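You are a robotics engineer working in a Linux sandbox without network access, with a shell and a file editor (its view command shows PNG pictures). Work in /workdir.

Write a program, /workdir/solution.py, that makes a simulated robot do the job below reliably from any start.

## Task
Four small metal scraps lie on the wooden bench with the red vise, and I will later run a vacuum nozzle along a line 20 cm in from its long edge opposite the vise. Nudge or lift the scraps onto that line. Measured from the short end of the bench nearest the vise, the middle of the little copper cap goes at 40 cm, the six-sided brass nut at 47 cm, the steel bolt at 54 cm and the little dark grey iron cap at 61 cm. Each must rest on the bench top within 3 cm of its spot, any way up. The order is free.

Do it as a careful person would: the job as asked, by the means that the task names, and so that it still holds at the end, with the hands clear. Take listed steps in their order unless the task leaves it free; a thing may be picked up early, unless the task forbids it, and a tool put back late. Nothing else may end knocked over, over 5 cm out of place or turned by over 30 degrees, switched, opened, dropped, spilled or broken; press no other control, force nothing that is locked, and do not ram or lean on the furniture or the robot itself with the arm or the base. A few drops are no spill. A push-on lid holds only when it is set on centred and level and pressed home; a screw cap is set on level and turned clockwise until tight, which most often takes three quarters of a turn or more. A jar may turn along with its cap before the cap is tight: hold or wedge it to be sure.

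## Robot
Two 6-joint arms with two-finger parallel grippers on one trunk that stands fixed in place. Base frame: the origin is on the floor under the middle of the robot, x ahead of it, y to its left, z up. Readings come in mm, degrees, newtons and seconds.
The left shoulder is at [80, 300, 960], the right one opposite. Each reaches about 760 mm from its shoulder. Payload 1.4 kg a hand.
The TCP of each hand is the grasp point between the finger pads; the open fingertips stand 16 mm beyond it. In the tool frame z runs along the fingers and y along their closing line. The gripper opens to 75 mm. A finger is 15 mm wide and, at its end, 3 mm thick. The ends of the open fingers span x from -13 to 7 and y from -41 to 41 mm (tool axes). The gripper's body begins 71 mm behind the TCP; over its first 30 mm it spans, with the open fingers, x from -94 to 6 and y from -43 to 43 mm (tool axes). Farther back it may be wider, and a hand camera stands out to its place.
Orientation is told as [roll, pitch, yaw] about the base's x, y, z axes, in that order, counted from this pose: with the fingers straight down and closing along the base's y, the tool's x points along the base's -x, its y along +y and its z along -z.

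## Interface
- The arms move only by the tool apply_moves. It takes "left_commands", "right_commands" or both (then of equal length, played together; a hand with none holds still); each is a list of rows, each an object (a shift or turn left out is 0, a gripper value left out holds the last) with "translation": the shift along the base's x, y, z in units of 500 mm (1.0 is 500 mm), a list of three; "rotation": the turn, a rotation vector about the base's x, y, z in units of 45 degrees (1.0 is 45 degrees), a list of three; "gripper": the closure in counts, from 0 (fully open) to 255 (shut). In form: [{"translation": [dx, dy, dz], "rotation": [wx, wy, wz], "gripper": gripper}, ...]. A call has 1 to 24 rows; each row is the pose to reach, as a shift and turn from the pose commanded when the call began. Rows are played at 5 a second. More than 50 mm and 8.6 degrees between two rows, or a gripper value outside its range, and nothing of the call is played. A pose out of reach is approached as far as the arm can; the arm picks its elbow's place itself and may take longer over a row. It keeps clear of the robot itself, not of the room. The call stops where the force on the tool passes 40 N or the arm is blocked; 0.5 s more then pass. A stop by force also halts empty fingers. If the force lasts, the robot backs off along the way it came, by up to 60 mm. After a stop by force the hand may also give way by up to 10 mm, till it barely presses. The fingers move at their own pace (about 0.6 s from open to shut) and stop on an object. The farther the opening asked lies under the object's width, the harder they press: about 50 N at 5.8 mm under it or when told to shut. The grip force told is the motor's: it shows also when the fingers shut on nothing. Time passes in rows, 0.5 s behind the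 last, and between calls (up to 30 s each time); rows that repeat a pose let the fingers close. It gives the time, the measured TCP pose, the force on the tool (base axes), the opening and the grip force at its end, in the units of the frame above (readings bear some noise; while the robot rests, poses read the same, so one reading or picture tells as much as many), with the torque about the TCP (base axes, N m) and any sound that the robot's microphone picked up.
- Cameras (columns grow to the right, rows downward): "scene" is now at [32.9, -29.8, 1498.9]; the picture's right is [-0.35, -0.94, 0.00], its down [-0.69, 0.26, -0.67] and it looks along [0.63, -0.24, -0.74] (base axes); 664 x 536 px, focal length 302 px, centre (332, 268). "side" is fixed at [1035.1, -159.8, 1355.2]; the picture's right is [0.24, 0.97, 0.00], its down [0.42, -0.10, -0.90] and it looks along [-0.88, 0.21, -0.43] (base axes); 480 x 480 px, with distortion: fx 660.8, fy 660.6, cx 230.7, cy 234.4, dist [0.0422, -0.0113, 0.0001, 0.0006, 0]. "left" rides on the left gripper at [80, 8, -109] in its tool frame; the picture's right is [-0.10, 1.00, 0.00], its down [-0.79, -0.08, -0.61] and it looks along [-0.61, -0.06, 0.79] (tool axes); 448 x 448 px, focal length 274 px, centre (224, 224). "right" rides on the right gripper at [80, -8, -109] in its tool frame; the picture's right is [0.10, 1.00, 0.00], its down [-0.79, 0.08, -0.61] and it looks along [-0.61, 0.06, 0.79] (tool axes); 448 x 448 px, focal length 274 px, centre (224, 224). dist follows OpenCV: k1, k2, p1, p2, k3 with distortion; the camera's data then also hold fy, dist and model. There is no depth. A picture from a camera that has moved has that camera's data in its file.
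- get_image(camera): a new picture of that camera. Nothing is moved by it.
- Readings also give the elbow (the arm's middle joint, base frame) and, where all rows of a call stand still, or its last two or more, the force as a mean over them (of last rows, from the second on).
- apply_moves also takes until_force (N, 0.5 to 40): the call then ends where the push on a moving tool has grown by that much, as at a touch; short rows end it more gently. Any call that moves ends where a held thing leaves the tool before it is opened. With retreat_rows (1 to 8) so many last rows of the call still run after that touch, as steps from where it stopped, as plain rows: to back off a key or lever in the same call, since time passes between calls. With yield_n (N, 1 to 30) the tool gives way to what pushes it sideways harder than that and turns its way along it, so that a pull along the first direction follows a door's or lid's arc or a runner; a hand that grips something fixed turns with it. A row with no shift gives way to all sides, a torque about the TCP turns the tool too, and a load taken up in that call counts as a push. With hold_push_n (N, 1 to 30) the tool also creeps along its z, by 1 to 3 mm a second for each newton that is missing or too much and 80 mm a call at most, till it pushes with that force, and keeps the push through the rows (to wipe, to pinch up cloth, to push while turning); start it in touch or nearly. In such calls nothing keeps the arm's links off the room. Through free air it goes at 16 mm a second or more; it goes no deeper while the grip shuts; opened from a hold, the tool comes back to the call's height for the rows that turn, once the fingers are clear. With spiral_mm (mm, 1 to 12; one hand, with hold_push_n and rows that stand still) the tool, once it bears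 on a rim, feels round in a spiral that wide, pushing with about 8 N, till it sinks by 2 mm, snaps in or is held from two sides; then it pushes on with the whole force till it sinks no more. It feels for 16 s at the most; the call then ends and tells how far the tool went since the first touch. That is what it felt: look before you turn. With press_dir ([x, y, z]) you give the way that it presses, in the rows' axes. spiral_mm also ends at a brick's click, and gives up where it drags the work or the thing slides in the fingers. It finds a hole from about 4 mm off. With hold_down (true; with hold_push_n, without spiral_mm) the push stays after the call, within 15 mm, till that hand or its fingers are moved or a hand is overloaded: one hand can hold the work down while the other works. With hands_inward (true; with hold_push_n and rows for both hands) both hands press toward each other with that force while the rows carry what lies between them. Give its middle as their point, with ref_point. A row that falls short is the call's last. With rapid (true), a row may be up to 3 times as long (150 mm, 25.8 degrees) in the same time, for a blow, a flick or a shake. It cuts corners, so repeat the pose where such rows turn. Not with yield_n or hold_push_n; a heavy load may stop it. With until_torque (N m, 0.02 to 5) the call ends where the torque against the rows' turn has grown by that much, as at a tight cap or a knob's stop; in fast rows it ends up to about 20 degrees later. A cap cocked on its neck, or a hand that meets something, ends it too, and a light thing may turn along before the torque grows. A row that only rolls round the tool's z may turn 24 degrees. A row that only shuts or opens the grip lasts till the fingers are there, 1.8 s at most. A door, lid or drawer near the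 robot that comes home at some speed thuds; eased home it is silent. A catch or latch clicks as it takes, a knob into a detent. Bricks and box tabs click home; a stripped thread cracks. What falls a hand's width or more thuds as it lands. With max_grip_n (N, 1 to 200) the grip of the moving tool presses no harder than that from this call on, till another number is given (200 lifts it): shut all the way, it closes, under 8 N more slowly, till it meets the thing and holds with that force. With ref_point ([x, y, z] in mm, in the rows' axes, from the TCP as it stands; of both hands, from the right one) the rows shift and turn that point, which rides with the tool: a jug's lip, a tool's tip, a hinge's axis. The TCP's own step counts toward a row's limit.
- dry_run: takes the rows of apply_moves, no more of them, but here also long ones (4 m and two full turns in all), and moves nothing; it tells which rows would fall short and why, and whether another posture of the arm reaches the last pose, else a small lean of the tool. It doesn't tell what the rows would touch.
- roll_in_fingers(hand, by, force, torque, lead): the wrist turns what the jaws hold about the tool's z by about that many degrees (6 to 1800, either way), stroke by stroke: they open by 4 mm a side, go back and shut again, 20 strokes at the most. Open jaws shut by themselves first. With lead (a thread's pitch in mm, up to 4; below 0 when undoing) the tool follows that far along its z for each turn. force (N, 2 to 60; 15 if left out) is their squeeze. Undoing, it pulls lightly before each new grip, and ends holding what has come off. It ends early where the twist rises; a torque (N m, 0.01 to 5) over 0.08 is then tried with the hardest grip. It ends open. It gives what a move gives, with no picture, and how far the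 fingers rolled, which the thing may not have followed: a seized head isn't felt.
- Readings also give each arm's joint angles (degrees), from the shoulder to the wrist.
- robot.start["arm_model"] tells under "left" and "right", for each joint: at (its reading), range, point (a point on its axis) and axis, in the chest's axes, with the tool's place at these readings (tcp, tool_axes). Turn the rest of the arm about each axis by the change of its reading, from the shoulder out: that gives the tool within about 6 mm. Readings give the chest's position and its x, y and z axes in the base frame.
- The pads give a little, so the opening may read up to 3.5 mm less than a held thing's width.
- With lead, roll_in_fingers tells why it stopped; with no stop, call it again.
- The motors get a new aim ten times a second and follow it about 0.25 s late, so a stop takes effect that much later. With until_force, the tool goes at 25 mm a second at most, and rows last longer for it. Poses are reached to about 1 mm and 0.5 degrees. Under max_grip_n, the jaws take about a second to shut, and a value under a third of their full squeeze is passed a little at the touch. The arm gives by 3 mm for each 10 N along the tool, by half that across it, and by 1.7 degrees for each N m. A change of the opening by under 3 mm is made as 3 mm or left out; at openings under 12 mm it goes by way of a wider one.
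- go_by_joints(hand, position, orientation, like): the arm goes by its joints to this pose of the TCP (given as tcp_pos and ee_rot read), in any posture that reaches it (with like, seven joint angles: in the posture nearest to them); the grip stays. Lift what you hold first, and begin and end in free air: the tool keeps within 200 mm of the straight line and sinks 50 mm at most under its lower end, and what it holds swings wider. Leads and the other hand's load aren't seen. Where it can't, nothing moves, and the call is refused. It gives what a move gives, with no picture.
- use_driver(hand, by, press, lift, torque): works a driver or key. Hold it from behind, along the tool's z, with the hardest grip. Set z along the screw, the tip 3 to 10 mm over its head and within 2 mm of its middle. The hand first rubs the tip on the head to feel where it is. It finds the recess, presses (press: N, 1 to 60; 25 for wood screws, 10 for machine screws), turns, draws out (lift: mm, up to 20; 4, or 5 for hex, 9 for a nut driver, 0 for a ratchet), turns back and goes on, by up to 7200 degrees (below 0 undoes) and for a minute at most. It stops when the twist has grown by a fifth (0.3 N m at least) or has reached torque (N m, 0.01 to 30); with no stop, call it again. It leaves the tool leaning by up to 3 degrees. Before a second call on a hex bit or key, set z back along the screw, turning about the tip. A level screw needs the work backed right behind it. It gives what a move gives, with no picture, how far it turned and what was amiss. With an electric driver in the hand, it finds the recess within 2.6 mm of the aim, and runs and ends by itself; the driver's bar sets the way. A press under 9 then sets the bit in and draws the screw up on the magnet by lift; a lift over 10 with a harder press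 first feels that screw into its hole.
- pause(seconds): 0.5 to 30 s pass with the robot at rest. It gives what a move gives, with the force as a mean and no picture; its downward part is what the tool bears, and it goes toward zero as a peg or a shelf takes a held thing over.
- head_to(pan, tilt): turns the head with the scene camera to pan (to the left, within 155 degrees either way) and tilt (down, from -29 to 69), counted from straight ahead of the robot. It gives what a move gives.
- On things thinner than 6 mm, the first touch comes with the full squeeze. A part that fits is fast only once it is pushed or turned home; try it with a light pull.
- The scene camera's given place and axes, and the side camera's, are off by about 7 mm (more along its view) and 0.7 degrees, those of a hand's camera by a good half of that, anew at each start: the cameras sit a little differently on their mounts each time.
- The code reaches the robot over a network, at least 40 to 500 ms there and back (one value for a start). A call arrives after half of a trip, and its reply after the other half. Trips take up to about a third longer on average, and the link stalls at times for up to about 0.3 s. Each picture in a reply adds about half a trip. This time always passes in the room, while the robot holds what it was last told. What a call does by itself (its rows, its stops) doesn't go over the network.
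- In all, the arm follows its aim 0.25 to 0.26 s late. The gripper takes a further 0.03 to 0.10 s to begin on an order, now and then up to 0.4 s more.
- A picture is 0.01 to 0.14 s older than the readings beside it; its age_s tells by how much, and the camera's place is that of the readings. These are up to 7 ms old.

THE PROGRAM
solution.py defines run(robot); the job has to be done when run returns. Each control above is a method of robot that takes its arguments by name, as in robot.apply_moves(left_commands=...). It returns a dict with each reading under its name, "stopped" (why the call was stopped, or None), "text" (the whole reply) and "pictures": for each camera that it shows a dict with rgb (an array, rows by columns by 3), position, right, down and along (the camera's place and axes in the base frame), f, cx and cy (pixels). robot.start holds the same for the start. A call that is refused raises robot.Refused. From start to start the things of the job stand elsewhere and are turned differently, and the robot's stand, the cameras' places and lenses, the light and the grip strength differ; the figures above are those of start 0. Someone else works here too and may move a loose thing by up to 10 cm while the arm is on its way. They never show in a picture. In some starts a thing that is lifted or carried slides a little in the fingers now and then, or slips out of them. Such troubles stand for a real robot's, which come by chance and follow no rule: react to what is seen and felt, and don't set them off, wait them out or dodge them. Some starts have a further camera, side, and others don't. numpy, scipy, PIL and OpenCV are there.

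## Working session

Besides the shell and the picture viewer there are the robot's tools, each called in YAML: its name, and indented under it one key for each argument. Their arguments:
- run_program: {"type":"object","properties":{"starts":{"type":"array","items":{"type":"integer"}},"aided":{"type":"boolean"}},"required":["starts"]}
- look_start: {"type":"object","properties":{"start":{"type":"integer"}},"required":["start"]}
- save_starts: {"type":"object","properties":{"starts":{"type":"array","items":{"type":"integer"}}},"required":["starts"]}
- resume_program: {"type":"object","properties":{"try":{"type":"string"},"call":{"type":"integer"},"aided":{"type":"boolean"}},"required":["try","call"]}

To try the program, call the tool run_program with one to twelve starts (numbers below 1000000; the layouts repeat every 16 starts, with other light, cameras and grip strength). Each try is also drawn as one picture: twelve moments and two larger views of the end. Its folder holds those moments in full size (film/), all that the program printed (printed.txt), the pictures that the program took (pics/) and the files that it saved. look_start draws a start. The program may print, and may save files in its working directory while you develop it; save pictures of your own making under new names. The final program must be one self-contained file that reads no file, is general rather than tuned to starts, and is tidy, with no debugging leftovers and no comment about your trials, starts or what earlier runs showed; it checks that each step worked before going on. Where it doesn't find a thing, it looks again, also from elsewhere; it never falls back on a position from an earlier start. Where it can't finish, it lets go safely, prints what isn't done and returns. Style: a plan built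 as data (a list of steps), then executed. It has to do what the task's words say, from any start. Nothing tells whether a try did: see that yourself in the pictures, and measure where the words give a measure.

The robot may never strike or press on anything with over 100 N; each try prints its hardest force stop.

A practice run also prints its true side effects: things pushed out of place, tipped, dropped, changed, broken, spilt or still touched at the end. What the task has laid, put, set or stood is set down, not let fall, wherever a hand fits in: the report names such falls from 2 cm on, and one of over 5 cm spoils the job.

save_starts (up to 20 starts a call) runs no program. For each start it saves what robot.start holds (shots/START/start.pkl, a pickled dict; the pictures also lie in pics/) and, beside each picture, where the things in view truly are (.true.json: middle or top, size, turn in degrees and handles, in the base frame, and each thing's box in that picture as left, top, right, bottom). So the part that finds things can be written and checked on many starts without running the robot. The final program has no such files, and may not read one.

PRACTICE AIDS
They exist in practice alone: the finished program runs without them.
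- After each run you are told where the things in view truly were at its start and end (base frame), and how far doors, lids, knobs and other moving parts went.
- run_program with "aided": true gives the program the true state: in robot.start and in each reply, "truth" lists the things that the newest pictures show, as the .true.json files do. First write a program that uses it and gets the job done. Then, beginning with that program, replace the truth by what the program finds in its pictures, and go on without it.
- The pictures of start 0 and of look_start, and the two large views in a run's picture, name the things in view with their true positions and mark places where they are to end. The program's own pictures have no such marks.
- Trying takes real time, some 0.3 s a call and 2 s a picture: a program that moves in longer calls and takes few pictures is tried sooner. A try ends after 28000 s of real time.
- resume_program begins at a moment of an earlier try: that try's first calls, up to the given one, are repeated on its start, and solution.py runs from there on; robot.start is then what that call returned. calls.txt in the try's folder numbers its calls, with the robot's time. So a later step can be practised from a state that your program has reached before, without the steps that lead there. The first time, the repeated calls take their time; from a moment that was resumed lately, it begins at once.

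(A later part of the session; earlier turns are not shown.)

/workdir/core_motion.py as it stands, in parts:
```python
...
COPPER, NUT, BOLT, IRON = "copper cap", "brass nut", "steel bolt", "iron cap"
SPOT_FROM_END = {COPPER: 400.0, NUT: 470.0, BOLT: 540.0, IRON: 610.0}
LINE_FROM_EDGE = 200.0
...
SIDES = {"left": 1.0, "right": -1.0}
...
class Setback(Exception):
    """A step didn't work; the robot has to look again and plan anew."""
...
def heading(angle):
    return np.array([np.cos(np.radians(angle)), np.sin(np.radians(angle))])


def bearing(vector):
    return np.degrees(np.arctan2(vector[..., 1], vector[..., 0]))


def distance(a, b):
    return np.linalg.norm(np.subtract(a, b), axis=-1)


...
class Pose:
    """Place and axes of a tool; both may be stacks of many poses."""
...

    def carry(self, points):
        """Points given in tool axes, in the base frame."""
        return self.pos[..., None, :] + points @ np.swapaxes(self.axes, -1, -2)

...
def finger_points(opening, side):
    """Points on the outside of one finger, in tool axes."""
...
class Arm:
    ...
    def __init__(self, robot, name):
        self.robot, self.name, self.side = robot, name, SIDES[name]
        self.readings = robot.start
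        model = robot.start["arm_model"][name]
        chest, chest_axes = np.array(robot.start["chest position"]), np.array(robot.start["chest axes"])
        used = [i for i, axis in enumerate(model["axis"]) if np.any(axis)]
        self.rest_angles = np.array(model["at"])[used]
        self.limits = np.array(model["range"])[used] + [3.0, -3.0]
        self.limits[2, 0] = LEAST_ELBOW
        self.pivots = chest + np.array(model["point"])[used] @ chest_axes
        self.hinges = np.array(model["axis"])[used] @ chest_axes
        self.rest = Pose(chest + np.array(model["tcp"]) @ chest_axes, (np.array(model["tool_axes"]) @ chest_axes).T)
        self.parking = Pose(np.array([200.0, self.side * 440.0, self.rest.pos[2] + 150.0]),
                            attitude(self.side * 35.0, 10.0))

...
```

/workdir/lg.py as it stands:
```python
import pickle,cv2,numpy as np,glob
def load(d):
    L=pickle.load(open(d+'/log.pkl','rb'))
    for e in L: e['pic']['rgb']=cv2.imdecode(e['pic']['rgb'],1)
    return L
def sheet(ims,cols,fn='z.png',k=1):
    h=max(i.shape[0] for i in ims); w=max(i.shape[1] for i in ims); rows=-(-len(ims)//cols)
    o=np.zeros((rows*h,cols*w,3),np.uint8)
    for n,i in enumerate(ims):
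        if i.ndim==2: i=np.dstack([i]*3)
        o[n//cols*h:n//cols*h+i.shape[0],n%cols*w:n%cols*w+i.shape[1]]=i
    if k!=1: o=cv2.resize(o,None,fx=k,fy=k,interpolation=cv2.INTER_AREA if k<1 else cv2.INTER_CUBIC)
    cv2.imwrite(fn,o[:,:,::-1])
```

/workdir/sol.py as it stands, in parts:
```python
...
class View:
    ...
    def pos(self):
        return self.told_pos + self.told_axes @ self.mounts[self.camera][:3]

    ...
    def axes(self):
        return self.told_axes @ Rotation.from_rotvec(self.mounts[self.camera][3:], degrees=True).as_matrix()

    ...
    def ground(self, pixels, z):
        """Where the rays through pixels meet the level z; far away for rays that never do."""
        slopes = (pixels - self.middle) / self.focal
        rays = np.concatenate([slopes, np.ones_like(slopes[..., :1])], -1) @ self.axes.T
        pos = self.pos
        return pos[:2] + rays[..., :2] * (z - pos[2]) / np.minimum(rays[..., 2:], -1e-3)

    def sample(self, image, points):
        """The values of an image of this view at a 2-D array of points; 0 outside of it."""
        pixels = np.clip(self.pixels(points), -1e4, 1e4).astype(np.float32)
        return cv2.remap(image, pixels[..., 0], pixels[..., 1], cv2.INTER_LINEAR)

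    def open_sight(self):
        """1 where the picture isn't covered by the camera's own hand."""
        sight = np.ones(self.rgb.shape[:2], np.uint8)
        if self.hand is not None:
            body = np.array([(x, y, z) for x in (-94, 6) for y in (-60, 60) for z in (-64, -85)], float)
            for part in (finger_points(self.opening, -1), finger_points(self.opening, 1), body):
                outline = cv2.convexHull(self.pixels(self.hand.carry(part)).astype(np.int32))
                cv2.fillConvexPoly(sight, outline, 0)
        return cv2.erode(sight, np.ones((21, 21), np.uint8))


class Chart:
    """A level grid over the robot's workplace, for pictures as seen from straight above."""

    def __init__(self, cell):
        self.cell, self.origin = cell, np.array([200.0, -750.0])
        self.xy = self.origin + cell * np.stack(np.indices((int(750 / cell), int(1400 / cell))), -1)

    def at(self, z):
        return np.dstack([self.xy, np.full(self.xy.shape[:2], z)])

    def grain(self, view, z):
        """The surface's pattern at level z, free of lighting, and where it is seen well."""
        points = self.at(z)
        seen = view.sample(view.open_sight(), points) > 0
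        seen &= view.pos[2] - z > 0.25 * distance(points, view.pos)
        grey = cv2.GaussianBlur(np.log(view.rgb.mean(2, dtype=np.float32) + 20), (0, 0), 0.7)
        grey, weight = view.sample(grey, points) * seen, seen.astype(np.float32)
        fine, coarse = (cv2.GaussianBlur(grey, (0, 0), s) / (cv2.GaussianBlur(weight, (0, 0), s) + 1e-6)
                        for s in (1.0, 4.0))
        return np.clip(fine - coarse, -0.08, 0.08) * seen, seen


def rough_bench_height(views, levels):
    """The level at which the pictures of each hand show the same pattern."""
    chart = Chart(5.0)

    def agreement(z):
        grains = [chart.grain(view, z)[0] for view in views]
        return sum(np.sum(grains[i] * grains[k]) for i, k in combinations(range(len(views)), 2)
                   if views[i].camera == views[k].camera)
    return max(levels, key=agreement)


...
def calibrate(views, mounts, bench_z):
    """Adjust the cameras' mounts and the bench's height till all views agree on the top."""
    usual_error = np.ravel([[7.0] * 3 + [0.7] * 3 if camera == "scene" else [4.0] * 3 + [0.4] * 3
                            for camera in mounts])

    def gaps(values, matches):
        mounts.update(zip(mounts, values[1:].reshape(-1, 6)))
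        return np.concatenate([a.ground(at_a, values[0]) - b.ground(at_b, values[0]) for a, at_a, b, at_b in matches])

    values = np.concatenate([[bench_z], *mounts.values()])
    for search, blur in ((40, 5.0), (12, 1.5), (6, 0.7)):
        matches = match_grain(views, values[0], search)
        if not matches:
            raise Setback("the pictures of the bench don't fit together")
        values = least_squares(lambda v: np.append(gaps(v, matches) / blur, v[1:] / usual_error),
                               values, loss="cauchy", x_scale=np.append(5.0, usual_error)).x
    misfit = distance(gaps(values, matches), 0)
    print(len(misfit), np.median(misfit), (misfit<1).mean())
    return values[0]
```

```bash
cd /workdir; cat > core_view.py <<'E'


# ---------------------------------------------------------------- cameras

class View:
    """A picture and its camera's place.

    `fix` is the shift and turn from the told place to the real one. For a hand's camera it turns
    about the TCP and holds for the whole hand, whose joints have more play than the readings show.
    """

    def __init__(self, picture, hand=None, opening=None):
        self.rgb = np.asarray(picture["rgb"])
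        self.told_pos = np.array(picture["position"], float)
        self.told_axes = Rotation.from_matrix(np.array([picture[k] for k in ("right", "down", "along")]).T).as_matrix()
        self.focal, self.middle = picture["f"], np.array([picture["cx"], picture["cy"]]) - 0.5
        self.hand, self.opening = hand, opening
        self.mount = np.zeros(3)
        self.fix = np.zeros(6)

    @property
    def camera(self):
        pivot = self.told_pos if self.hand is None else self.hand.pos
        turn = Rotation.from_rotvec(self.fix[3:], degrees=True).as_matrix()
        lever = self.told_pos + self.told_axes @ self.mount - pivot
        return Pose(pivot + self.fix[:3] + turn @ lever, turn @ self.told_axes)

    def pixels(self, points):
        camera = self.camera
        local = (points - camera.pos) @ camera.axes
        return self.middle + self.focal * local[..., :2] / np.maximum(local[..., 2:], 1e-3)

    def hand_pixels(self, points):
        """Where points of the camera's own hand, given in tool axes, show."""
        return self.pixels(self.hand.fixed(self.fix).carry(points))

    def ground(self, pixels, z):
        """Where the rays through pixels meet the level z; far away for rays that never do."""
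        camera, slopes = self.camera, (pixels - self.middle) / self.focal
        rays = np.concatenate([slopes, np.ones_like(slopes[..., :1])], -1) @ camera.axes.T
        return camera.pos[:2] + rays[..., :2] * (z - camera.pos[2]) / np.minimum(rays[..., 2:], -1e-3)

    def sample(self, image, points):
        """The values of an image of this view at a 2-D array of points; 0 outside of it."""
        pixels = np.clip(self.pixels(points), -1e4, 1e4).astype(np.float32)
        return cv2.remap(image, pixels[..., 0], pixels[..., 1], cv2.INTER_LINEAR)

    def open_sight(self, margin=4):
        """1 where the picture isn't covered by the camera's own hand."""
        sight = np.ones(self.rgb.shape[:2], np.uint8)
        if self.hand is not None:
            body = np.array([(x, y, z) for x in (-94, 6) for y in (-60, 60) for z in (-64, -85)], float)
            for part in (finger_points(self.opening, -1), finger_points(self.opening, 1), body):
                cv2.fillConvexPoly(sight, cv2.convexHull(self.hand_pixels(part).round().astype(np.int32)), 0)
        return cv2.erode(sight, np.ones((2 * margin + 1,) * 2, np.uint8))


def find_mount(views):
    """How far a hand's camera sits off its told place, from where the fingertips show."""
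    view, zoom = views[0], 4
    grey = np.max([v.rgb.mean(2, dtype=np.float32) for v in views], axis=0)
    tips = np.array([(6.5, side * (view.opening / 2 + 1.0), 15.7) for side in (-1, 1)])
    found = []
    for corner in view.hand_pixels(tips).astype(int) - 25:
        patch = cv2.resize(grey[corner[1]:corner[1] + 60, corner[0]:corner[0] + 50], None,
                           fx=zoom, fy=zoom, interpolation=cv2.INTER_CUBIC)
        labels, _ = ndimage.label(patch < np.mean(np.percentile(patch, [3, 60])))
        rows, cols = np.nonzero(labels == np.bincount(labels[-1], minlength=2)[1:].argmax() + 1)
        apex = np.array([cols[rows < rows.min() + 2 * zoom].mean() + 0.5, rows.min()])
        found.append(corner + apex / zoom - 0.5)

    def misfit(mount):
        view.mount = mount
        return (view.hand_pixels(tips) - found).ravel()
    fit = least_squares(misfit, np.zeros(3))
    print(fit.x, fit.fun[1])
    return fit.x


class Chart:
    """A level grid over the robot's workplace, for pictures as seen from straight above."""

    def __init__(self, cell):
        self.cell, self.origin = cell, np.array([200.0, -750.0])
        self.xy = self.origin + cell * np.stack(np.indices((int(750 / cell), int(1400 / cell))), -1)

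    def at(self, z):
        return np.dstack([self.xy, np.full(self.xy.shape[:2], z)])

    def grain(self, view, z):
        """The pattern at level z, free of lighting, and how finely it is seen (pixels a mm)."""
        points, eye = self.at(z), view.camera.pos
        away = distance(points, eye)
        steepness = (eye[2] - z) / away
        seen = ((view.sample(view.open_sight(), points) > 0) & (steepness > 0.25)).astype(np.float32)
        grey = cv2.GaussianBlur(np.log(view.rgb.mean(2, dtype=np.float32) + 20), (0, 0), 0.7)
        grey = view.sample(grey, points) * seen
        fine, coarse = (cv2.GaussianBlur(grey, (0, 0), s) / (cv2.GaussianBlur(seen, (0, 0), s) + 1e-6)
                        for s in (1.0, 5.0))
        return np.clip(fine - coarse, -0.1, 0.1) * seen, seen * view.focal * np.sqrt(steepness) / away

    def matches(self, grain, seen, reference, search, most=400):
        """Where patches of one pattern lie, and where they lie in another."""
        half, margin = 13, int(search / self.cell)
        border = half + margin
        whole = ndimage.minimum_filter(seen, 2 * half + 1)[border:-border, border:-border]
        stride = max(5, int(np.sqrt(whole.sum() / most)))
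        found = []
        for row, col in border + stride * np.argwhere(whole[::stride, ::stride]):
            fit = cv2.matchTemplate(reference[row - border:row + border + 1, col - border:col + border + 1],
                                    grain[row - half:row + half + 1, col - half:col + half + 1], cv2.TM_CCOEFF_NORMED)
            r, c = np.unravel_index(fit.argmax(), fit.shape)
            if fit[r, c] > 0.55 and 0 < r < 2 * margin and 0 < c < 2 * margin:
                before, after = fit[[r - 1, r], [c, c - 1]], fit[[r + 1, r], [c, c + 1]]
                sharpness = 2 * fit[r, c] - before - after
                if sharpness.min() > 0.01:
                    shift = np.array([r, c]) - margin + (after - before) / sharpness / 2
                    found.append([self.xy[row, col], self.xy[row, col] + self.cell * shift])
        return np.reshape(found, (-1, 2, 2))


def at_level(xy, z):
    return np.concatenate([xy, np.full(np.shape(xy)[:-1] + (1,), z)], -1)


def agreeing(found, slack):
    """Those matches that one smooth mapping explains."""
    if len(found) < 12:
        return found[:0]
    _, good = cv2.findHomography(found[:, 0], found[:, 1], cv2.RANSAC, slack, maxIters=5000)
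    return found[:0] if good is None or good.sum() < 12 else found[good.ravel() > 0]


def rough_bench_height(views_by_hand, levels):
    """The level at which the pictures of each hand show the same pattern."""
    chart = Chart(6.0)

    def agreement(z):
        return sum(np.sum(a * b) for views in views_by_hand
                   for a, b in combinations([chart.grain(view, z)[0] for view in views], 2))
    return max(levels, key=agreement)


def adjust_together(scene, hand_views, bench_z):
    """Fix all views and the bench's height so that they agree on its top. Drops views that don't."""
    values = np.append(bench_z, np.zeros(6 + 6 * len(hand_views)))
    usual = np.repeat([4.0, 0.4] + [6.0, 2.5] * len(hand_views), 3)
    views = [scene] + hand_views

    def misfit(values):
        for view, fix in zip(views, values[1:].reshape(-1, 6)):
            view.fix = fix
        gaps = [view.pixels(at_level(scene.ground(in_scene, values[0]), values[0])) - in_view
                for view, in_view, in_scene in pairs]
        return np.concatenate([np.ravel(gap) / slack for gap in gaps] + [values[1:] / usual])

    for cell, search, slack in ((3.0, 75.0, 4.0), (2.0, 16.0, 1.5), (1.5, 6.0, 1.0)):
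        chart, z, pairs = Chart(cell), values[0], []
        reference, _ = chart.grain(scene, z)
        for view in hand_views:
            grain, fineness = chart.grain(view, z)
            found = at_level(agreeing(chart.matches(grain, fineness > 0, reference, search), slack), z)
            if len(found):
                pairs.append((view, view.pixels(found[:, 0]), scene.pixels(found[:, 1])))
        print([len(p[1]) for p in pairs])
        if len(pairs) < 3:
            raise Setback("the pictures of the bench don't fit together")
        values = least_squares(misfit, values, x_scale=np.append(5.0, usual)).x
        misfit(values)
    return values[0], [view for view, _, _ in pairs]


class Pattern:
    """The bench top's grain and stains: the common ruler for all later pictures."""

    def __init__(self, views, bench_z):
        self.chart, self.z = Chart(1.5), bench_z
        grains, fineness = map(np.array, zip(*(self.chart.grain(view, bench_z) for view in views)))
        self.grain = (np.sum(grains * fineness ** 2, 0) / (np.sum(fineness ** 2, 0) + 1e-9)).astype(np.float32)

    def place(self, view):
        """Fix a view so that it agrees with the pattern; tells whether that worked."""
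        guess, usual = view.fix, np.repeat([6.0, 1.5], 3)
        for search, slack in ((27.0, 2.5), (9.0, 1.0), (4.5, 0.8)):
            grain, fineness = self.chart.grain(view, self.z)
            found = at_level(agreeing(self.chart.matches(grain, fineness > 0, self.grain, search), slack), self.z)
            if not len(found):
                view.fix = guess
                return False
            pixels = view.pixels(found[:, 0])

            def misfit(fix):
                view.fix = fix
                return np.append((view.pixels(found[:, 1]) - pixels) / slack, (fix - guess) / usual)
            view.fix = least_squares(misfit, view.fix, loss="soft_l1").x
        view.n=len(found)
        return True
E
python3 - <<'E'
s=open('core_motion.py').read()
s=s.replace('''    def carry(self, points):''','''    def fixed(self, fix):
        """Shifted by the first three numbers and turned in place by the last three."""
        return Pose(self.pos + fix[:3], Rotation.from_rotvec(fix[3:], degrees=True).as_matrix() @ self.axes)

    def carry(self, points):''')
open('core_motion.py','w').write(s)
E
cat core_motion.py core_view.py > sol.py
cat > t_cal.py <<'E'
from lg import *; from sol import *; import sys,time
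np.set_printoptions(precision=1,suppress=True,linewidth=200)
def corner(T):
    t=[t for t in T if 'bench top' in t['name']][0]['top']; return np.array([t[0]-475,t[1]-950])
def views(L):
    V=[]
    for e in L:
        v=View(e['pic'],None if e['pos'] is None else Pose(e['pos'],e['axes']),e['opening']); v.cam=e['cam']; v.tag=e['tag']; v.truth=e['truth']; V.append(v)
    return V
if __name__=='__main__':
  for d in sys.argv[1:]:
    V=views(load(d)); t=time.time(); S={}
    for h in SIDES:
        S[h]=[v for v in V if v.cam==h and v.tag=='survey']; m=find_mount(S[h])
        for v in V:
            if v.cam==h: v.mount=m
    z=rough_bench_height(S.values(),np.arange(735,1000,10.))
    z2,good=adjust_together(V[0],S['left']+S['right'],z); print(d,z,round(z2,2),round(time.time()-t,1),V[0].fix)
    pat=Pattern([V[0]]+good,z2); last={}
    for v in V[1:]:
        if v.tag!='survey':
            v.fix=last.get(v.cam,V[0].fix); ok=pat.place(v)
        else: ok=None
        if len(sys.argv)<4 or ok==False: print('  ',v.cam,v.tag[:6],ok,v.fix,getattr(v,'n',''))
        last[v.cam]=v.fix
    pickle.dump((V,z2),open(d+'/views.pkl','wb'))
E
python3 t_cal.py runs/006_start0 runs/006_start127
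```

```text
[-2.4 -4.   5.6] 0.43684877577013026
[-1.7 -4.   2.7] 0.5110932798139629
[48, 258, 132, 405, 165, 253, 233, 332]
[120, 257, 216, 286, 146, 212, 217, 256]
[194, 211, 148, 235, 105, 208, 184, 207]
runs/006_start0 915.0 897.37 4.6 [ 6.2  1.7 -2.9 -0.2  0.3  0.1]
   left survey None [ 1.3  4.6  5.  -1.8 -3.8 -0.4] 
   left survey None [-4.3 -1.7  1.6 -3.   0.1 -1.1] 
   left survey None [-1.8  2.4  2.  -2.4  0.4 -1. ] 
   left survey None [-4.  -3.3 -3.1 -3.1  0.9 -0.4] 
   left ten mi True [-2.1  2.6  1.9 -2.6  0.4 -1.4] 236
   left ten mi True [-0.9  4.9  2.  -2.5  0.3 -1. ] 282
   left iron e True [-1.  -0.1  1.  -3.3  0.2 -0.4] 336
   left iron e True [-0.8  0.4  1.2 -3.3  0.2 -0.5] 428
   right survey None [-2.  -5.4 -0.1 -0.5 -1.4  1. ] 
   right survey None [-1.7 -0.   1.4 -1.  -1.1  1. ] 
   right survey None [ 0.5 -2.2  0.2 -1.  -1.6  0.7] 
   right survey None [-2.1  1.8 -0.3 -1.2 -0.1  0.9] 
   right copper True [-1.5  0.9  1.1 -1.  -0.6  1.3] 285
   right copper True [-1.4  0.5  0.9 -0.9 -0.6  1.3] 250
   right flare  True [-1.5 -1.4  0.5 -1.2 -1.3  1.1] 269
   right flare  True [-1.  -2.   0.6 -1.2 -1.2  1. ] 215
   scene scene2 True [ 6.1  1.7 -3.2 -0.2  0.3  0.1] 206
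[-0.8  0.8  1.7] -0.34858084459716565
[-1.2 -2.7 -8.2] -0.08768751687210852
[182, 68, 33, 217, 167, 203, 175, 195]
[198, 206, 109, 290, 124, 221, 206, 223]
[147, 200, 124, 219, 101, 184, 165, 191]
runs/006_start127 905.0 902.62 4.4 [-2.4 -0.5  4.4  0.5  0.   0.5]
   left survey None [  7.7 -22.1  -6.3  -4.5   3.   -0.8] 
   left survey None [  2.6   4.5 -10.4   2.8   4.4  -0.9] 
   left survey None [  3.9   8.9 -11.9   3.5   4.2  -0.7] 
   left survey None [ 4.7  8.7 -7.5  4.2  3.9 -0.8] 
   left ten mi True [-14.3   3.  -16.2   1.    6.1  -0.4] 417
   left ten mi True [-15.    6.6 -16.8   1.    6.2  -0.1] 257
   left iron e True [-0.8 -8.1 -7.  -0.2  5.1 -1.1] 258
   left iron e True [-0.9 -8.2 -6.6 -0.2  5.2 -1. ] 275
   right survey None [-4.8 -6.1  4.4 -2.4 -1.4  0.2] 
   right survey None [-2.7  2.5  7.7 -0.2 -2.5 -0.1] 
   right survey None [-2.3  0.9  7.  -0.2 -2.9 -0.3] 
   right survey None [-3.8  4.   7.1  0.6 -1.8  0.1] 
   right copper True [-6.6  2.3  7.6 -0.1 -1.9  0.2] 422
   right copper True [-6.1  1.6  7.  -0.2 -1.8  0.1] 378
   right flare  True [-4.4  2.5  6.  -0.1 -2.5  0.2] 261
   right flare  True [-4.5  1.9  6.3 -0.2 -2.4  0.2] 305
   scene scene2 True [-2.5 -0.7  4.2  0.5  0.   0.5] 175
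```

```bash
cd /workdir; python3 t_cal.py runs/006_start{19,37,55,75,93,110} | grep -v "^\[[0-9]"; cat > v5.py <<'E'
from t_cal import *
V,z=pickle.load(open(sys.argv[1]+'/views.pkl','rb')); ims=[]
for v in V:
    if v.cam=='scene' or v.tag=='survey': continue
    im=v.rgb.copy()
    for t in v.truth:
        if 'centre' in t: cv2.circle(im,tuple(np.round(v.pixels(np.array(t['centre'])+[0,0,z-900])).astype(int)),2,(0,255,0),1)
    cs,_=cv2.findContours(v.open_sight(0),cv2.RETR_LIST,cv2.CHAIN_APPROX_SIMPLE); cv2.drawContours(im,cs,-1,(255,0,0),1)
    ims.append(im[:300,40:408])
sheet(ims,4)
E
python3 v5.py runs/006_start127
```

```text
[-0.4 -4.2  6.6] 0.6750999772206967
[-1.1 -3.   3.3] -0.29263306883984797
runs/006_start19 895.0 901.59 4.4 [ 1.9  0.1  0.4  0.1 -0.1 -0. ]
[ 0.5 -2.  -2. ] 0.09210633176382998
[ 4.  -5.1  6.9] 0.25306206099523365
runs/006_start37 895.0 903.36 4.6 [ 1.1 -0.4  2.3 -0.1  0.5  0. ]
[ 1.5  4.1 -6.1] -0.041411182462525176
[ 5.7 -0.8  5.9] 0.28832216751075634
runs/006_start55 905.0 899.37 4.5 [1.8 6.3 1.6 0.4 0.4 0.7]
[ 0.7 -6.2  4.2] -0.14403362464679503
[ 0.6 -3.2 -3.5] 0.33362234721900563
runs/006_start75 895.0 897.24 4.7 [10.5 -5.7 -9.6 -0.2 -0.1  0.2]
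[-2.   3.6 -4. ] -0.020132860065302793
[-2.  -3.   0.6] 0.271884402026501
runs/006_start93 905.0 898.51 4.8 [ 1.3 -2.3 -2.  -0.2 -0.1 -0.1]
[-3.4 -0.6  3.4] 0.43398038333788236
[-1.  -6.5  2.1] 0.59433077092865
runs/006_start110 915.0 904.57 4.5 [ 4.1 -1.7  0.3  0.1  0.5  0.2]
```

View /workdir/z.png

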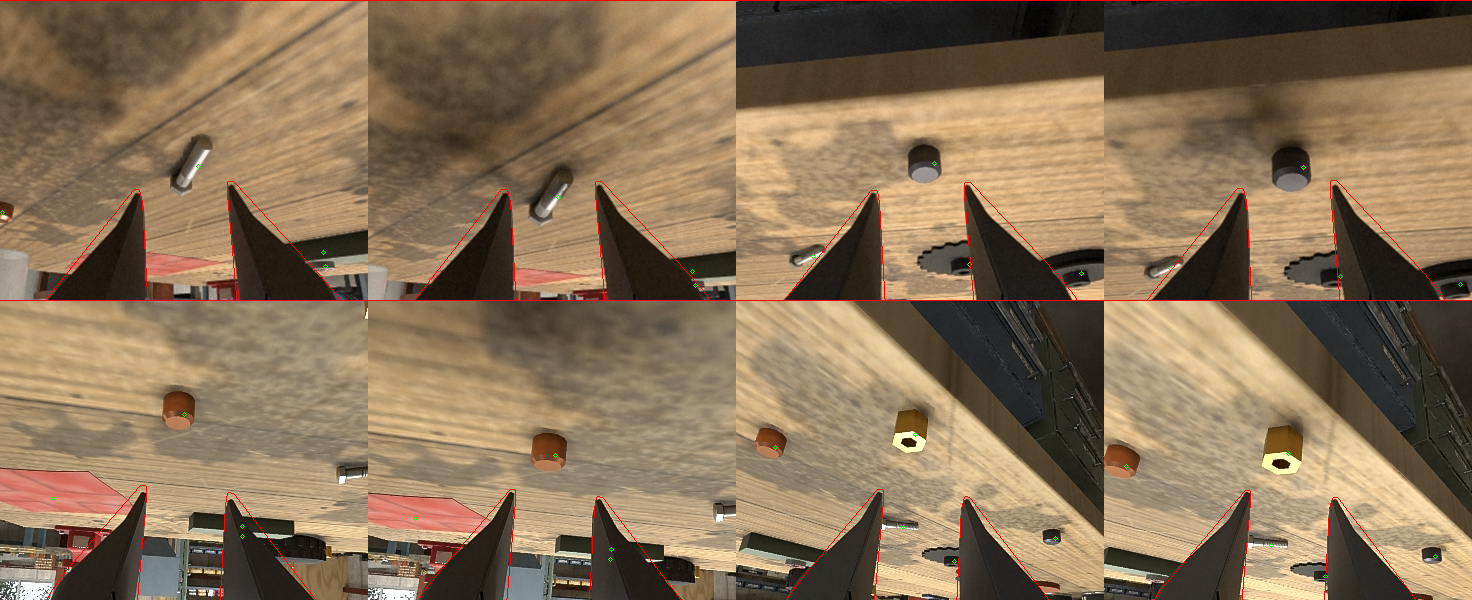

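```bash
cd /workdir; cat > core_bench.py <<'E'


# ---------------------------------------------------------------- the bench

@dataclass
class Bench:
    """The bench top: its height, the corner that the job measures from, and the ways from there."""
    z: float
    corner: np.ndarray
    inward: np.ndarray
    along: np.ndarray

    def spot(self, name):
        return self.corner + LINE_FROM_EDGE * self.inward + SPOT_FROM_END[name] * self.along

    def inset(self, xy):
        """How far a place lies inside of the near edge and the vise's end."""
        return np.minimum((xy - self.corner) @ self.inward, (xy - self.corner) @ self.along)


def shared_steps(views, z, origin, across, along, offsets, places):
    """The colour step across lines at level z, as far as all views that see a place show it.

    The top's own edges lie at the same place in every view; things above or below it don't.
    """
    points = at_level(origin + offsets[:, None, None] * across + places[None, :, None] * along, z)
    steps = []
    for view in views:
        colour = cv2.GaussianBlur(view.sample(view.rgb, points).astype(np.float32), (5, 5), 1.0)
        seen = ndimage.minimum_filter(view.sample(view.open_sight(), points), 7) > 0
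        step = np.linalg.norm(np.gradient(colour, axis=0), axis=2) / (colour.mean(2) + 100)
        steps.append(np.where(seen, step, np.inf))
    steps = np.sort(steps, axis=0)
    count = np.isfinite(steps).sum(0)
    return np.where(count >= 2, np.take_along_axis(steps, count[None] // 4, 0)[0], 0.0)


def find_long_edge(views, z):
    """A point of the edge that faces the robot, and the way in from it."""
    offsets, places = np.arange(200.0, 700.0, 2.0), np.arange(-300.0, 400.0, 4.0)
    steps = shared_steps(views, z, np.zeros(2), heading(0), heading(90), offsets, places)

    def best_line(angle):
        rows = np.arange(len(offsets))[:, None] - np.tan(np.radians(angle)) * places / 2.0
        strength = ndimage.map_coordinates(steps, [rows, np.indices(steps.shape)[1]], order=1).mean(1)
        return strength.max(), offsets[strength.argmax()], angle
    _, offset, angle = max(map(best_line, np.arange(-20.0, 20.0, 0.1)))
    return np.array([offset, 0.0]), heading(angle)


def find_vise(scene, z, edge, inward):
    """The foot of the largest deep red thing that stands on the far half of the bench."""
    red, green, blue = scene.rgb.astype(float).transpose(2, 0, 1)
    labels, count = ndimage.label(ndimage.binary_closing(red > 2.6 * np.maximum(green, blue) + 10, iterations=2))
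    feet = []
    for label in range(1, count + 1):
        rows, cols = np.nonzero(labels == label)
        foot = scene.ground(np.array([cols.mean(), rows.max()]), z)
        if len(rows) > 150 and 550 < (foot - edge) @ inward < 1000 and np.linalg.norm(foot - edge) < 1250:
            feet.append((len(rows), *foot))
    if not feet:
        raise Setback("the red vise isn't in sight")
    print(feet)
    return np.array(max(feet)[1:])


def find_bench(views, z):
    edge, inward = find_long_edge(views, z)
    leftward = np.array([-inward[1], inward[0]])
    vise = (find_vise(views[0], z, edge, inward) - edge) @ leftward
    along = -np.sign(vise) * leftward
    offsets = -abs(vise) + np.arange(-450.0, 0.0, 2.0)
    strength = shared_steps(views, z, edge, along, inward, offsets, np.arange(10.0, 500.0, 4.0))
    strength = np.median(strength, axis=1)
    print('end',strength.max(), np.median(strength), strength[abs(offsets-offsets[strength.argmax()])>10].max())
    if strength.max() < 2.5 * np.median(strength):
        raise Setback("the bench's short end doesn't show")
    return Bench(z, edge + offsets[strength.argmax()] * along, inward, along)
E
cat core_motion.py core_view.py core_bench.py > sol.py
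cat > t_b.py <<'E'
from t_cal import *
for d in sys.argv[1:]:
    V,z=pickle.load(open(d+'/views.pkl','rb')); t=time.time()
    b=find_bench([v for v in V if v.tag in('scene','survey')],z); print(d,b.corner-corner(V[0].truth),round(bearing(b.inward),2),round(time.time()-t,1))
    pickle.dump(b,open(d+'/bench.pkl','wb'))
E
python3 t_cal.py runs/005_start1 runs/005_start10 x 2>&1 | grep "^runs\|False"; python3 t_b.py runs/006_* runs/005_*
```

```text
runs/005_start1 905.0 893.74 4.7 [  5.4   5.4 -11.8  -0.2   0.7   0.4]
runs/005_start10 885.0 890.34 4.5 [ 9.3  3.9 -6.8  0.1 -0.1  0.3]
[(242, np.float64(1183.328612980164), np.float64(-279.8493935185008))]
end 0.019264122 0.0034166125 0.006654476
runs/006_start0 [4.  2.2] 0.0 0.5
[(560, np.float64(1231.0826826453756), np.float64(-277.96443183315677))]
end 0.022951722 0.0037405398 0.0063973786
runs/006_start110 [-2.6  0.4] -0.3 0.5
[(268, np.float64(1271.6021198388219), np.float64(-236.98800999262994))]
end 0.03703433 0.0041425894 0.0075140414
runs/006_start127 [-3.1  4.8] -0.4 0.5
[(566, np.float64(1182.294392731271), np.float64(-274.6455649331939))]
end 0.019217031 0.003232011 0.0066768406
runs/006_start19 [2.  1.4] 0.0 0.5Traceback (most recent call last):
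  File "/workdir/t_b.py", line 4, in <module>
    b=find_bench([v for v in V if v.tag in('scene','survey')],z); print(d,b.corner-corner(V[0].truth),round(bearing(b.inward),2),round(time.time()-t,1))
  File "/workdir/sol.py", line 472, in find_bench
    vise = (find_vise(views[0], z, edge, inward) - edge) @ leftward
            ~~~~~~~~~^^^^^^^^^^^^^^^^^^^^^^^^^^^
  File "/workdir/sol.py", line 464, in find_vise
    raise Setback("the red vise isn't in sight")
sol.Setback: the red vise isn't in sight
```

```bash
cd /workdir; sed -i 's/red > 2.6 \* np.maximum(green, blue) + 10/red > 1.8 * np.maximum(green, blue) + 10/' core_bench.py; cat core_motion.py core_view.py core_bench.py > sol.py; python3 t_b.py runs/006_* runs/005_* | sed 's/np.float64//g' | cut -c1-150
cat > t_col.py <<'E'
from t_cal import *
# silhouettes of the true scraps, for colour statistics
def true_items(v,b):
    c=corner(v.truth if any('bench top' in t['name'] for t in v.truth) else v.T0); out={}
    for t in v.truth:
        if 'centre' in t and 'size' in t:
            d=np.array(t['centre'][:2])-c; out[t['name']]=(b.corner+d[0]*b.inward+d[1]*b.along,t['yaw']+bearing(b.inward),t['size'])
    return out
NAMES={'copper end cap':COPPER,'flare nut':NUT,'ten millimeter bolt':BOLT,'iron end cap':IRON}
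def loadv(d):
    V,z=pickle.load(open(d+'/views.pkl','rb')); b=pickle.load(open(d+'/bench.pkl','rb'))
    for v in V: v.T0=V[0].truth
    return V,b
if __name__=='__main__':
  ims=[]
  for d in sorted(glob.glob('runs/006_*')):
    V,b=loadv(d)
    for n in NAMES:
        hv=[v for v in V if v.tag==n][0]
        for v in [V[0],[v for v in V if v.cam==hv.cam][1],hv]:
            it=true_items(v,b)
            if n not in it: ims.append(np.zeros((100,100,3),np.uint8)); continue
            P=np.r_[it[n][0],b.z+8]; u=v.pixels(P); k=100/(60*v.focal/distance(P,v.camera.pos))
            ims.append(cv2.warpAffine(v.rgb,np.array([[k,0,50-k*u[0]],[0,k,50-k*u[1]]]),(100,100),flags=cv2.INTER_CUBIC))
  sheet(ims,12,k=1.2)
E
python3 t_col.py
```

```text
[(1172, (1183.9684861356934), (-271.67343218236624))]
end 0.019453734 0.003424119 0.0066907825
runs/006_start0 [4.  2.3] 0.0 0.5
[(1409, (1231.4055909701635), (-274.2893429583234))]
end 0.023717351 0.0037918142 0.0064522354
runs/006_start110 [-2.6  2.1] -0.3 0.5
[(1370, (1264.7468876762518), (-225.45384757697417))]
end 0.038547006 0.0041198847 0.007014078
runs/006_start127 [-3.1  4.3] -0.4 0.5
[(1274, (1175.0015478994471), (-268.3459086825953))]
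end 0.019099995 0.0032987676 0.0064371307
runs/006_start19 [2.  1.7] 0.0 0.5
[(773, (1229.1462401837382), (-270.7751318183495))]
end 0.017184045 0.0036264288 0.0064752097
runs/006_start37 [0.  3.2] 0.0 0.5
[(980, (1176.244034387148), (-313.8401800332694))]
end 0.017981399 0.0033383097 0.0063557564
runs/006_start55 [7.8 2.4] 0.4 0.6
[(1330, (1179.7879061286794), (-323.8188923657825))]
end 0.023111464 0.0034801692 0.006895359
runs/006_start75 [ 4.  -3.8] 0.0 0.6
[(904, (1183.1972901469592), (-218.53690997107418))]
end 0.018506678 0.0034512733 0.0069083716
runs/006_start93 [7.1 1.7] 0.4 0.6
[(850, (1239.5720717763013), (-312.92412478568025))]
end 0.026007405 0.0039199702 0.008307797
runs/005_start1 [15.8  0.4] 0.6 0.5
[(661, (1299.5753734448313), (-216.62082024310175))]
end 0.019057112 0.0036964412 0.008919044
runs/005_start10 [10.   3.4] 0.0 0.5
```

View /workdir/z.png

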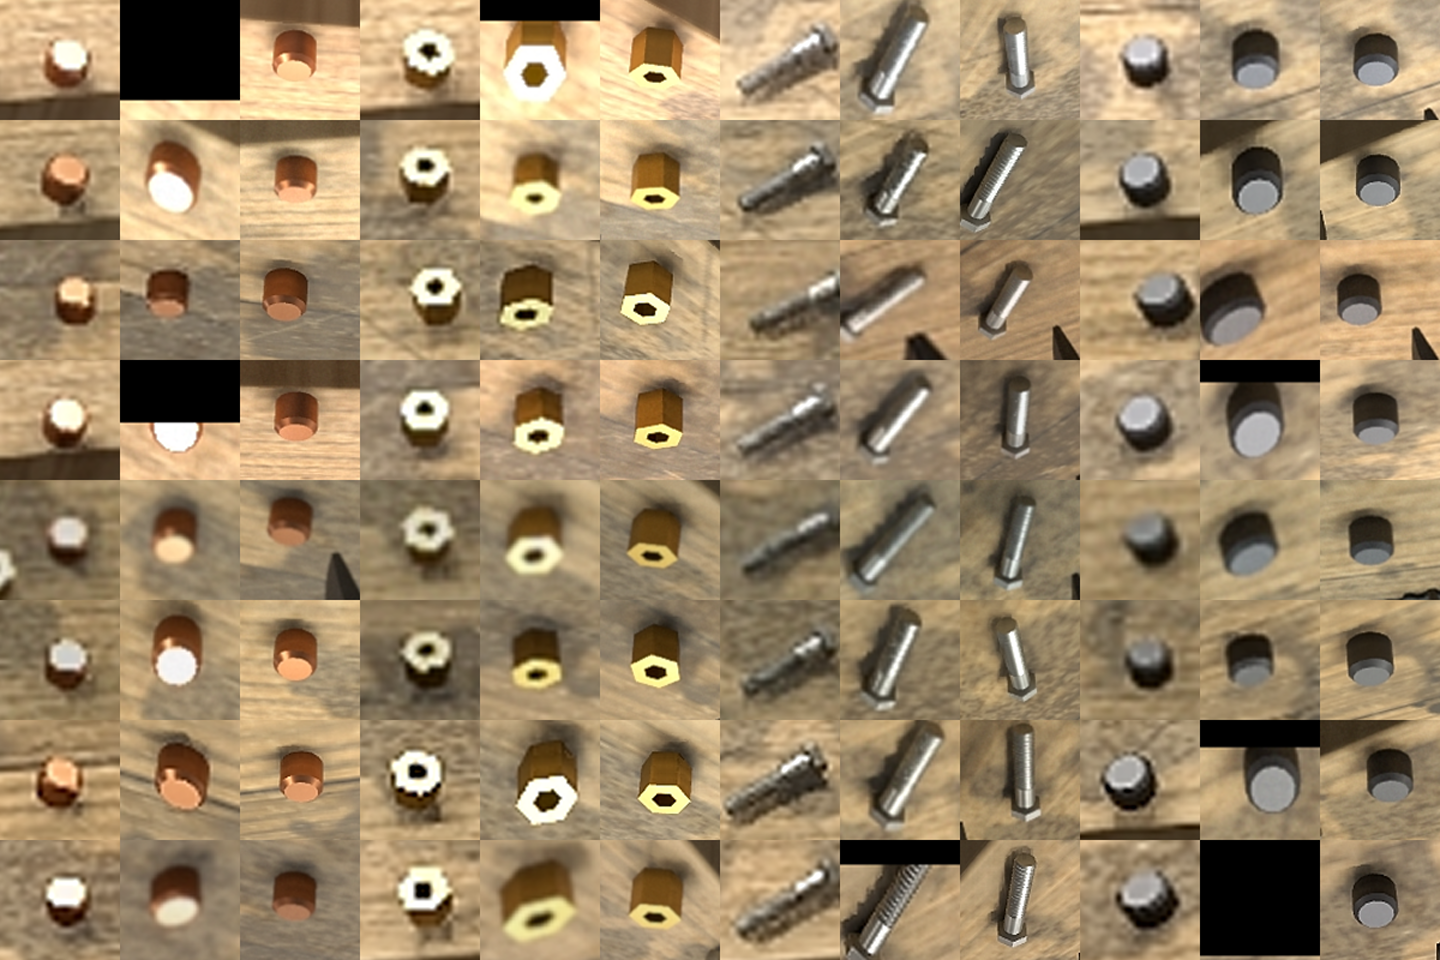

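```bash
cd /workdir; cat > t_stat.py <<'E'
from t_col import *
def sil(v,name,xy,yaw,z,grow=0):
    a=np.arange(0,360,20.); ring=heading(a).T
    if 'bolt' in name:
        d=heading(yaw); n=heading(yaw+90)
        P=np.array([np.r_[xy+d*s+n*(5+grow)*c[0],z+7+(5+grow)*c[1]] for s in (-24-grow,24+grow) for c in ring])
    else: P=np.vstack([at_level(xy+(10+grow)*ring,z+h) for h in (-grow,15+grow)])
    m=np.zeros(v.rgb.shape[:2],np.uint8); u=v.pixels(P)
    if abs(u).max()<2000: cv2.fillConvexPoly(m,cv2.convexHull(u.round().astype(np.int32)),1)
    return m>0
def onbench(v,b):
    g=v.ground(np.stack(np.indices(v.rgb.shape[:2])[::-1],-1),b.z); d=(g-b.corner)
    return (b.inset(g)>3)&(d@b.inward<330)&(d@b.along<900)&(v.open_sight()>0),g
if __name__=='__main__':
  C={'wood':(0,160,0),'copper end cap':(255,0,0),'flare nut':(220,180,0),'ten millimeter bolt':(0,120,255),'iron end cap':(0,0,0)}
  ims=[]
  for d in sorted(glob.glob('runs/006_*'))[:8]:
    V,b=loadv(d)
    for cam in ('scene','left','right'):
      im=np.full((400,260,3),255,np.uint8); pts={k:[] for k in C}
      for v in V:
        if v.cam!=cam: continue
        ok,g=onbench(v,b); it=true_items(v,b); L=np.log(cv2.GaussianBlur(v.rgb.astype(np.float32),(0,0),.7)+8)
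        F=np.dstack([L[...,0]-L[...,1],L[...,1]-L[...,2],L.mean(2)]); good=ok&(v.rgb.max(2)<250)
        if good.sum()<500: continue
        F=F-np.median(F[good],0); w=ok&((g-b.corner)@b.inward<170)&((g-b.corner)@b.along>300)
        for n in NAMES:
            if n in it:
                w&=~sil(v,n,*it[n][:2],b.z,7); pts[n].append(F[sil(v,n,*it[n][:2],b.z,-1.5)&ok])
        pts['wood'].append(F[w][::3])
      for k in C:
        P=np.vstack(pts[k]); P=P[::max(1,len(P)//(30000 if k=='wood' else 900))]
        x=np.clip((P[:,1]+.8)*120,0,259).astype(int)
        im[np.clip(130-P[:,0]*170,0,199).astype(int),x]=C[k]; im[np.clip(260-P[:,2]*70,200,399).astype(int),x]=C[k]
      im[130]=im[260]=200; im[:,96]=200; im[:,0]=0; im[0]=0; cv2.putText(im,d[9:]+cam,(100,15),0,.45,(0,0,0)); ims.append(im)
  sheet(ims[:6]+ims[12:18]+ims[18:24],6)
E
python3 t_stat.py
```

```text
(no output)
```

View /workdir/z.png

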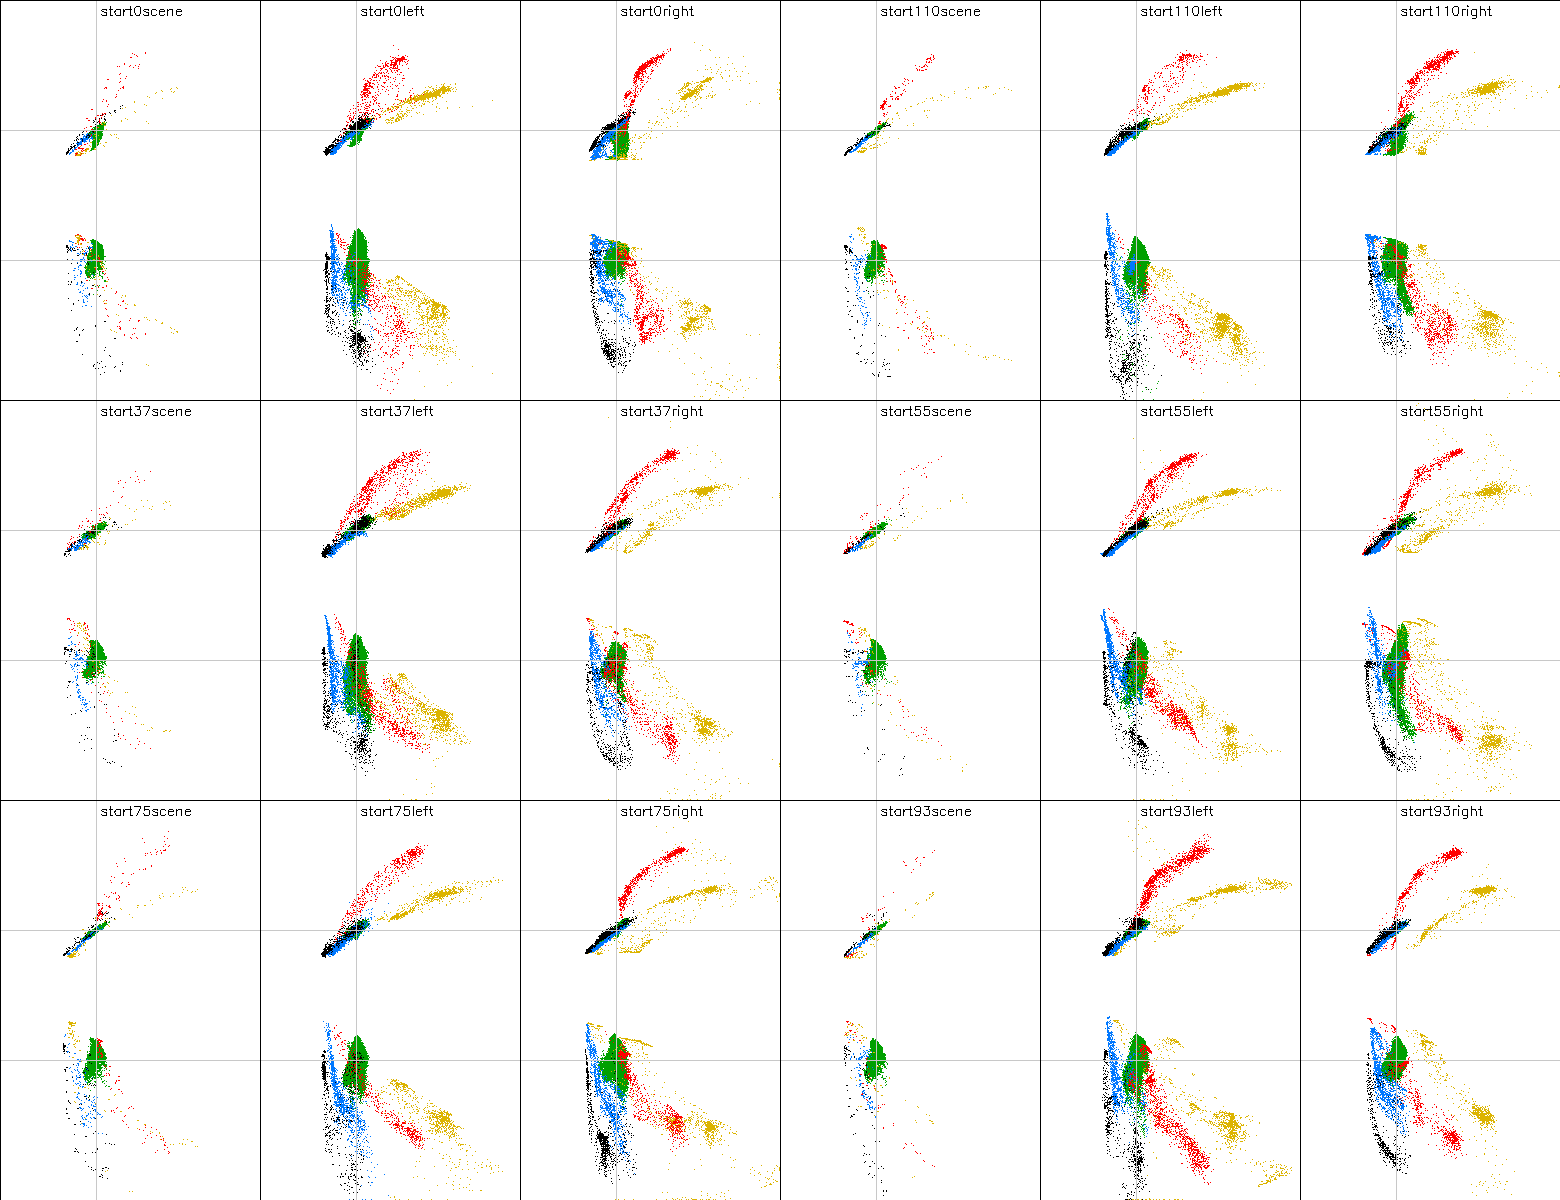

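```bash
cd /workdir; cat > core_see.py <<'E'


# ---------------------------------------------------------------- things on the bench

def ramp(values, low, high):
    return np.clip((values - low) / (high - low), 0.0, 1.0)


def colour_cues(view, bench):
    """For each pixel, how coppery, brassy, grey, dark and bright it is beside the wood (0 to 1),
    and whether it looks at the bench top at all."""
    ground = view.ground(np.stack(np.indices(view.rgb.shape[:2])[::-1], -1), bench.z)
    on_top = (bench.inset(ground) > 2.0) & (view.open_sight() > 0)
    near = on_top & (distance(ground, bench.spot(NUT)) < 400)
    logs = np.log(cv2.GaussianBlur(view.rgb.astype(np.float32), (0, 0), 0.7) + 8)
    wood = near & (view.rgb.max(2) < 250)
    logs -= np.median(logs[wood if wood.sum() > 2000 else near], axis=0)
    redness, yellowness, light = logs[..., 0] - logs[..., 1], logs[..., 1] - logs[..., 2], logs.mean(2)
    window = int(40 * view.focal / np.median(distance(at_level(ground[near], bench.z), view.camera.pos)))
    coded = np.clip(128 + 60 * np.where(on_top, light, 0), 0, 255).astype(np.uint8)
    light -= (cv2.medianBlur(coded, 2 * window + 1) - 128.0) / 60
    hue = redness - 0.45 * yellowness
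    cues = np.dstack([ramp(hue, 0.07, 0.15) * ramp(redness, 0.05, 0.15),
                      ramp(-hue, 0.02, 0.10) * ramp(yellowness, 0.1, 0.25),
                      ramp(-yellowness, 0.10, 0.20), ramp(-light, 0.35, 0.8), ramp(light, 0.2, 0.45)])
    return (cues * on_top[..., None]).astype(np.float32), on_top
E
cat core_motion.py core_view.py core_bench.py core_see.py > sol.py
cat > v6.py <<'E'
from t_col import *
ims=[]
def comp(c): return (255*np.clip(np.dstack([c[...,0]+.5*c[...,3],c[...,1]+.5*c[...,3],c[...,2]+.5*c[...,3]])+.3*c[...,4:5],0,1)).astype(np.uint8)
for d in ('runs/006_start0','runs/006_start37','runs/006_start127'):
    V,b=loadv(d); S=[v for v in V if v.tag in('scene','survey')]
    for i in (0,3,5,6):
        c,ok=colour_cues(S[i],b); im=comp(c); im[~ok]//=1; im[~ok]=S[i].rgb[~ok]//3
        ims.append(im[80:350,120:568] if i==0 else im[:270])
sheet(ims,4,k=.9)
E
python3 v6.py
```

```text
(no output)
```

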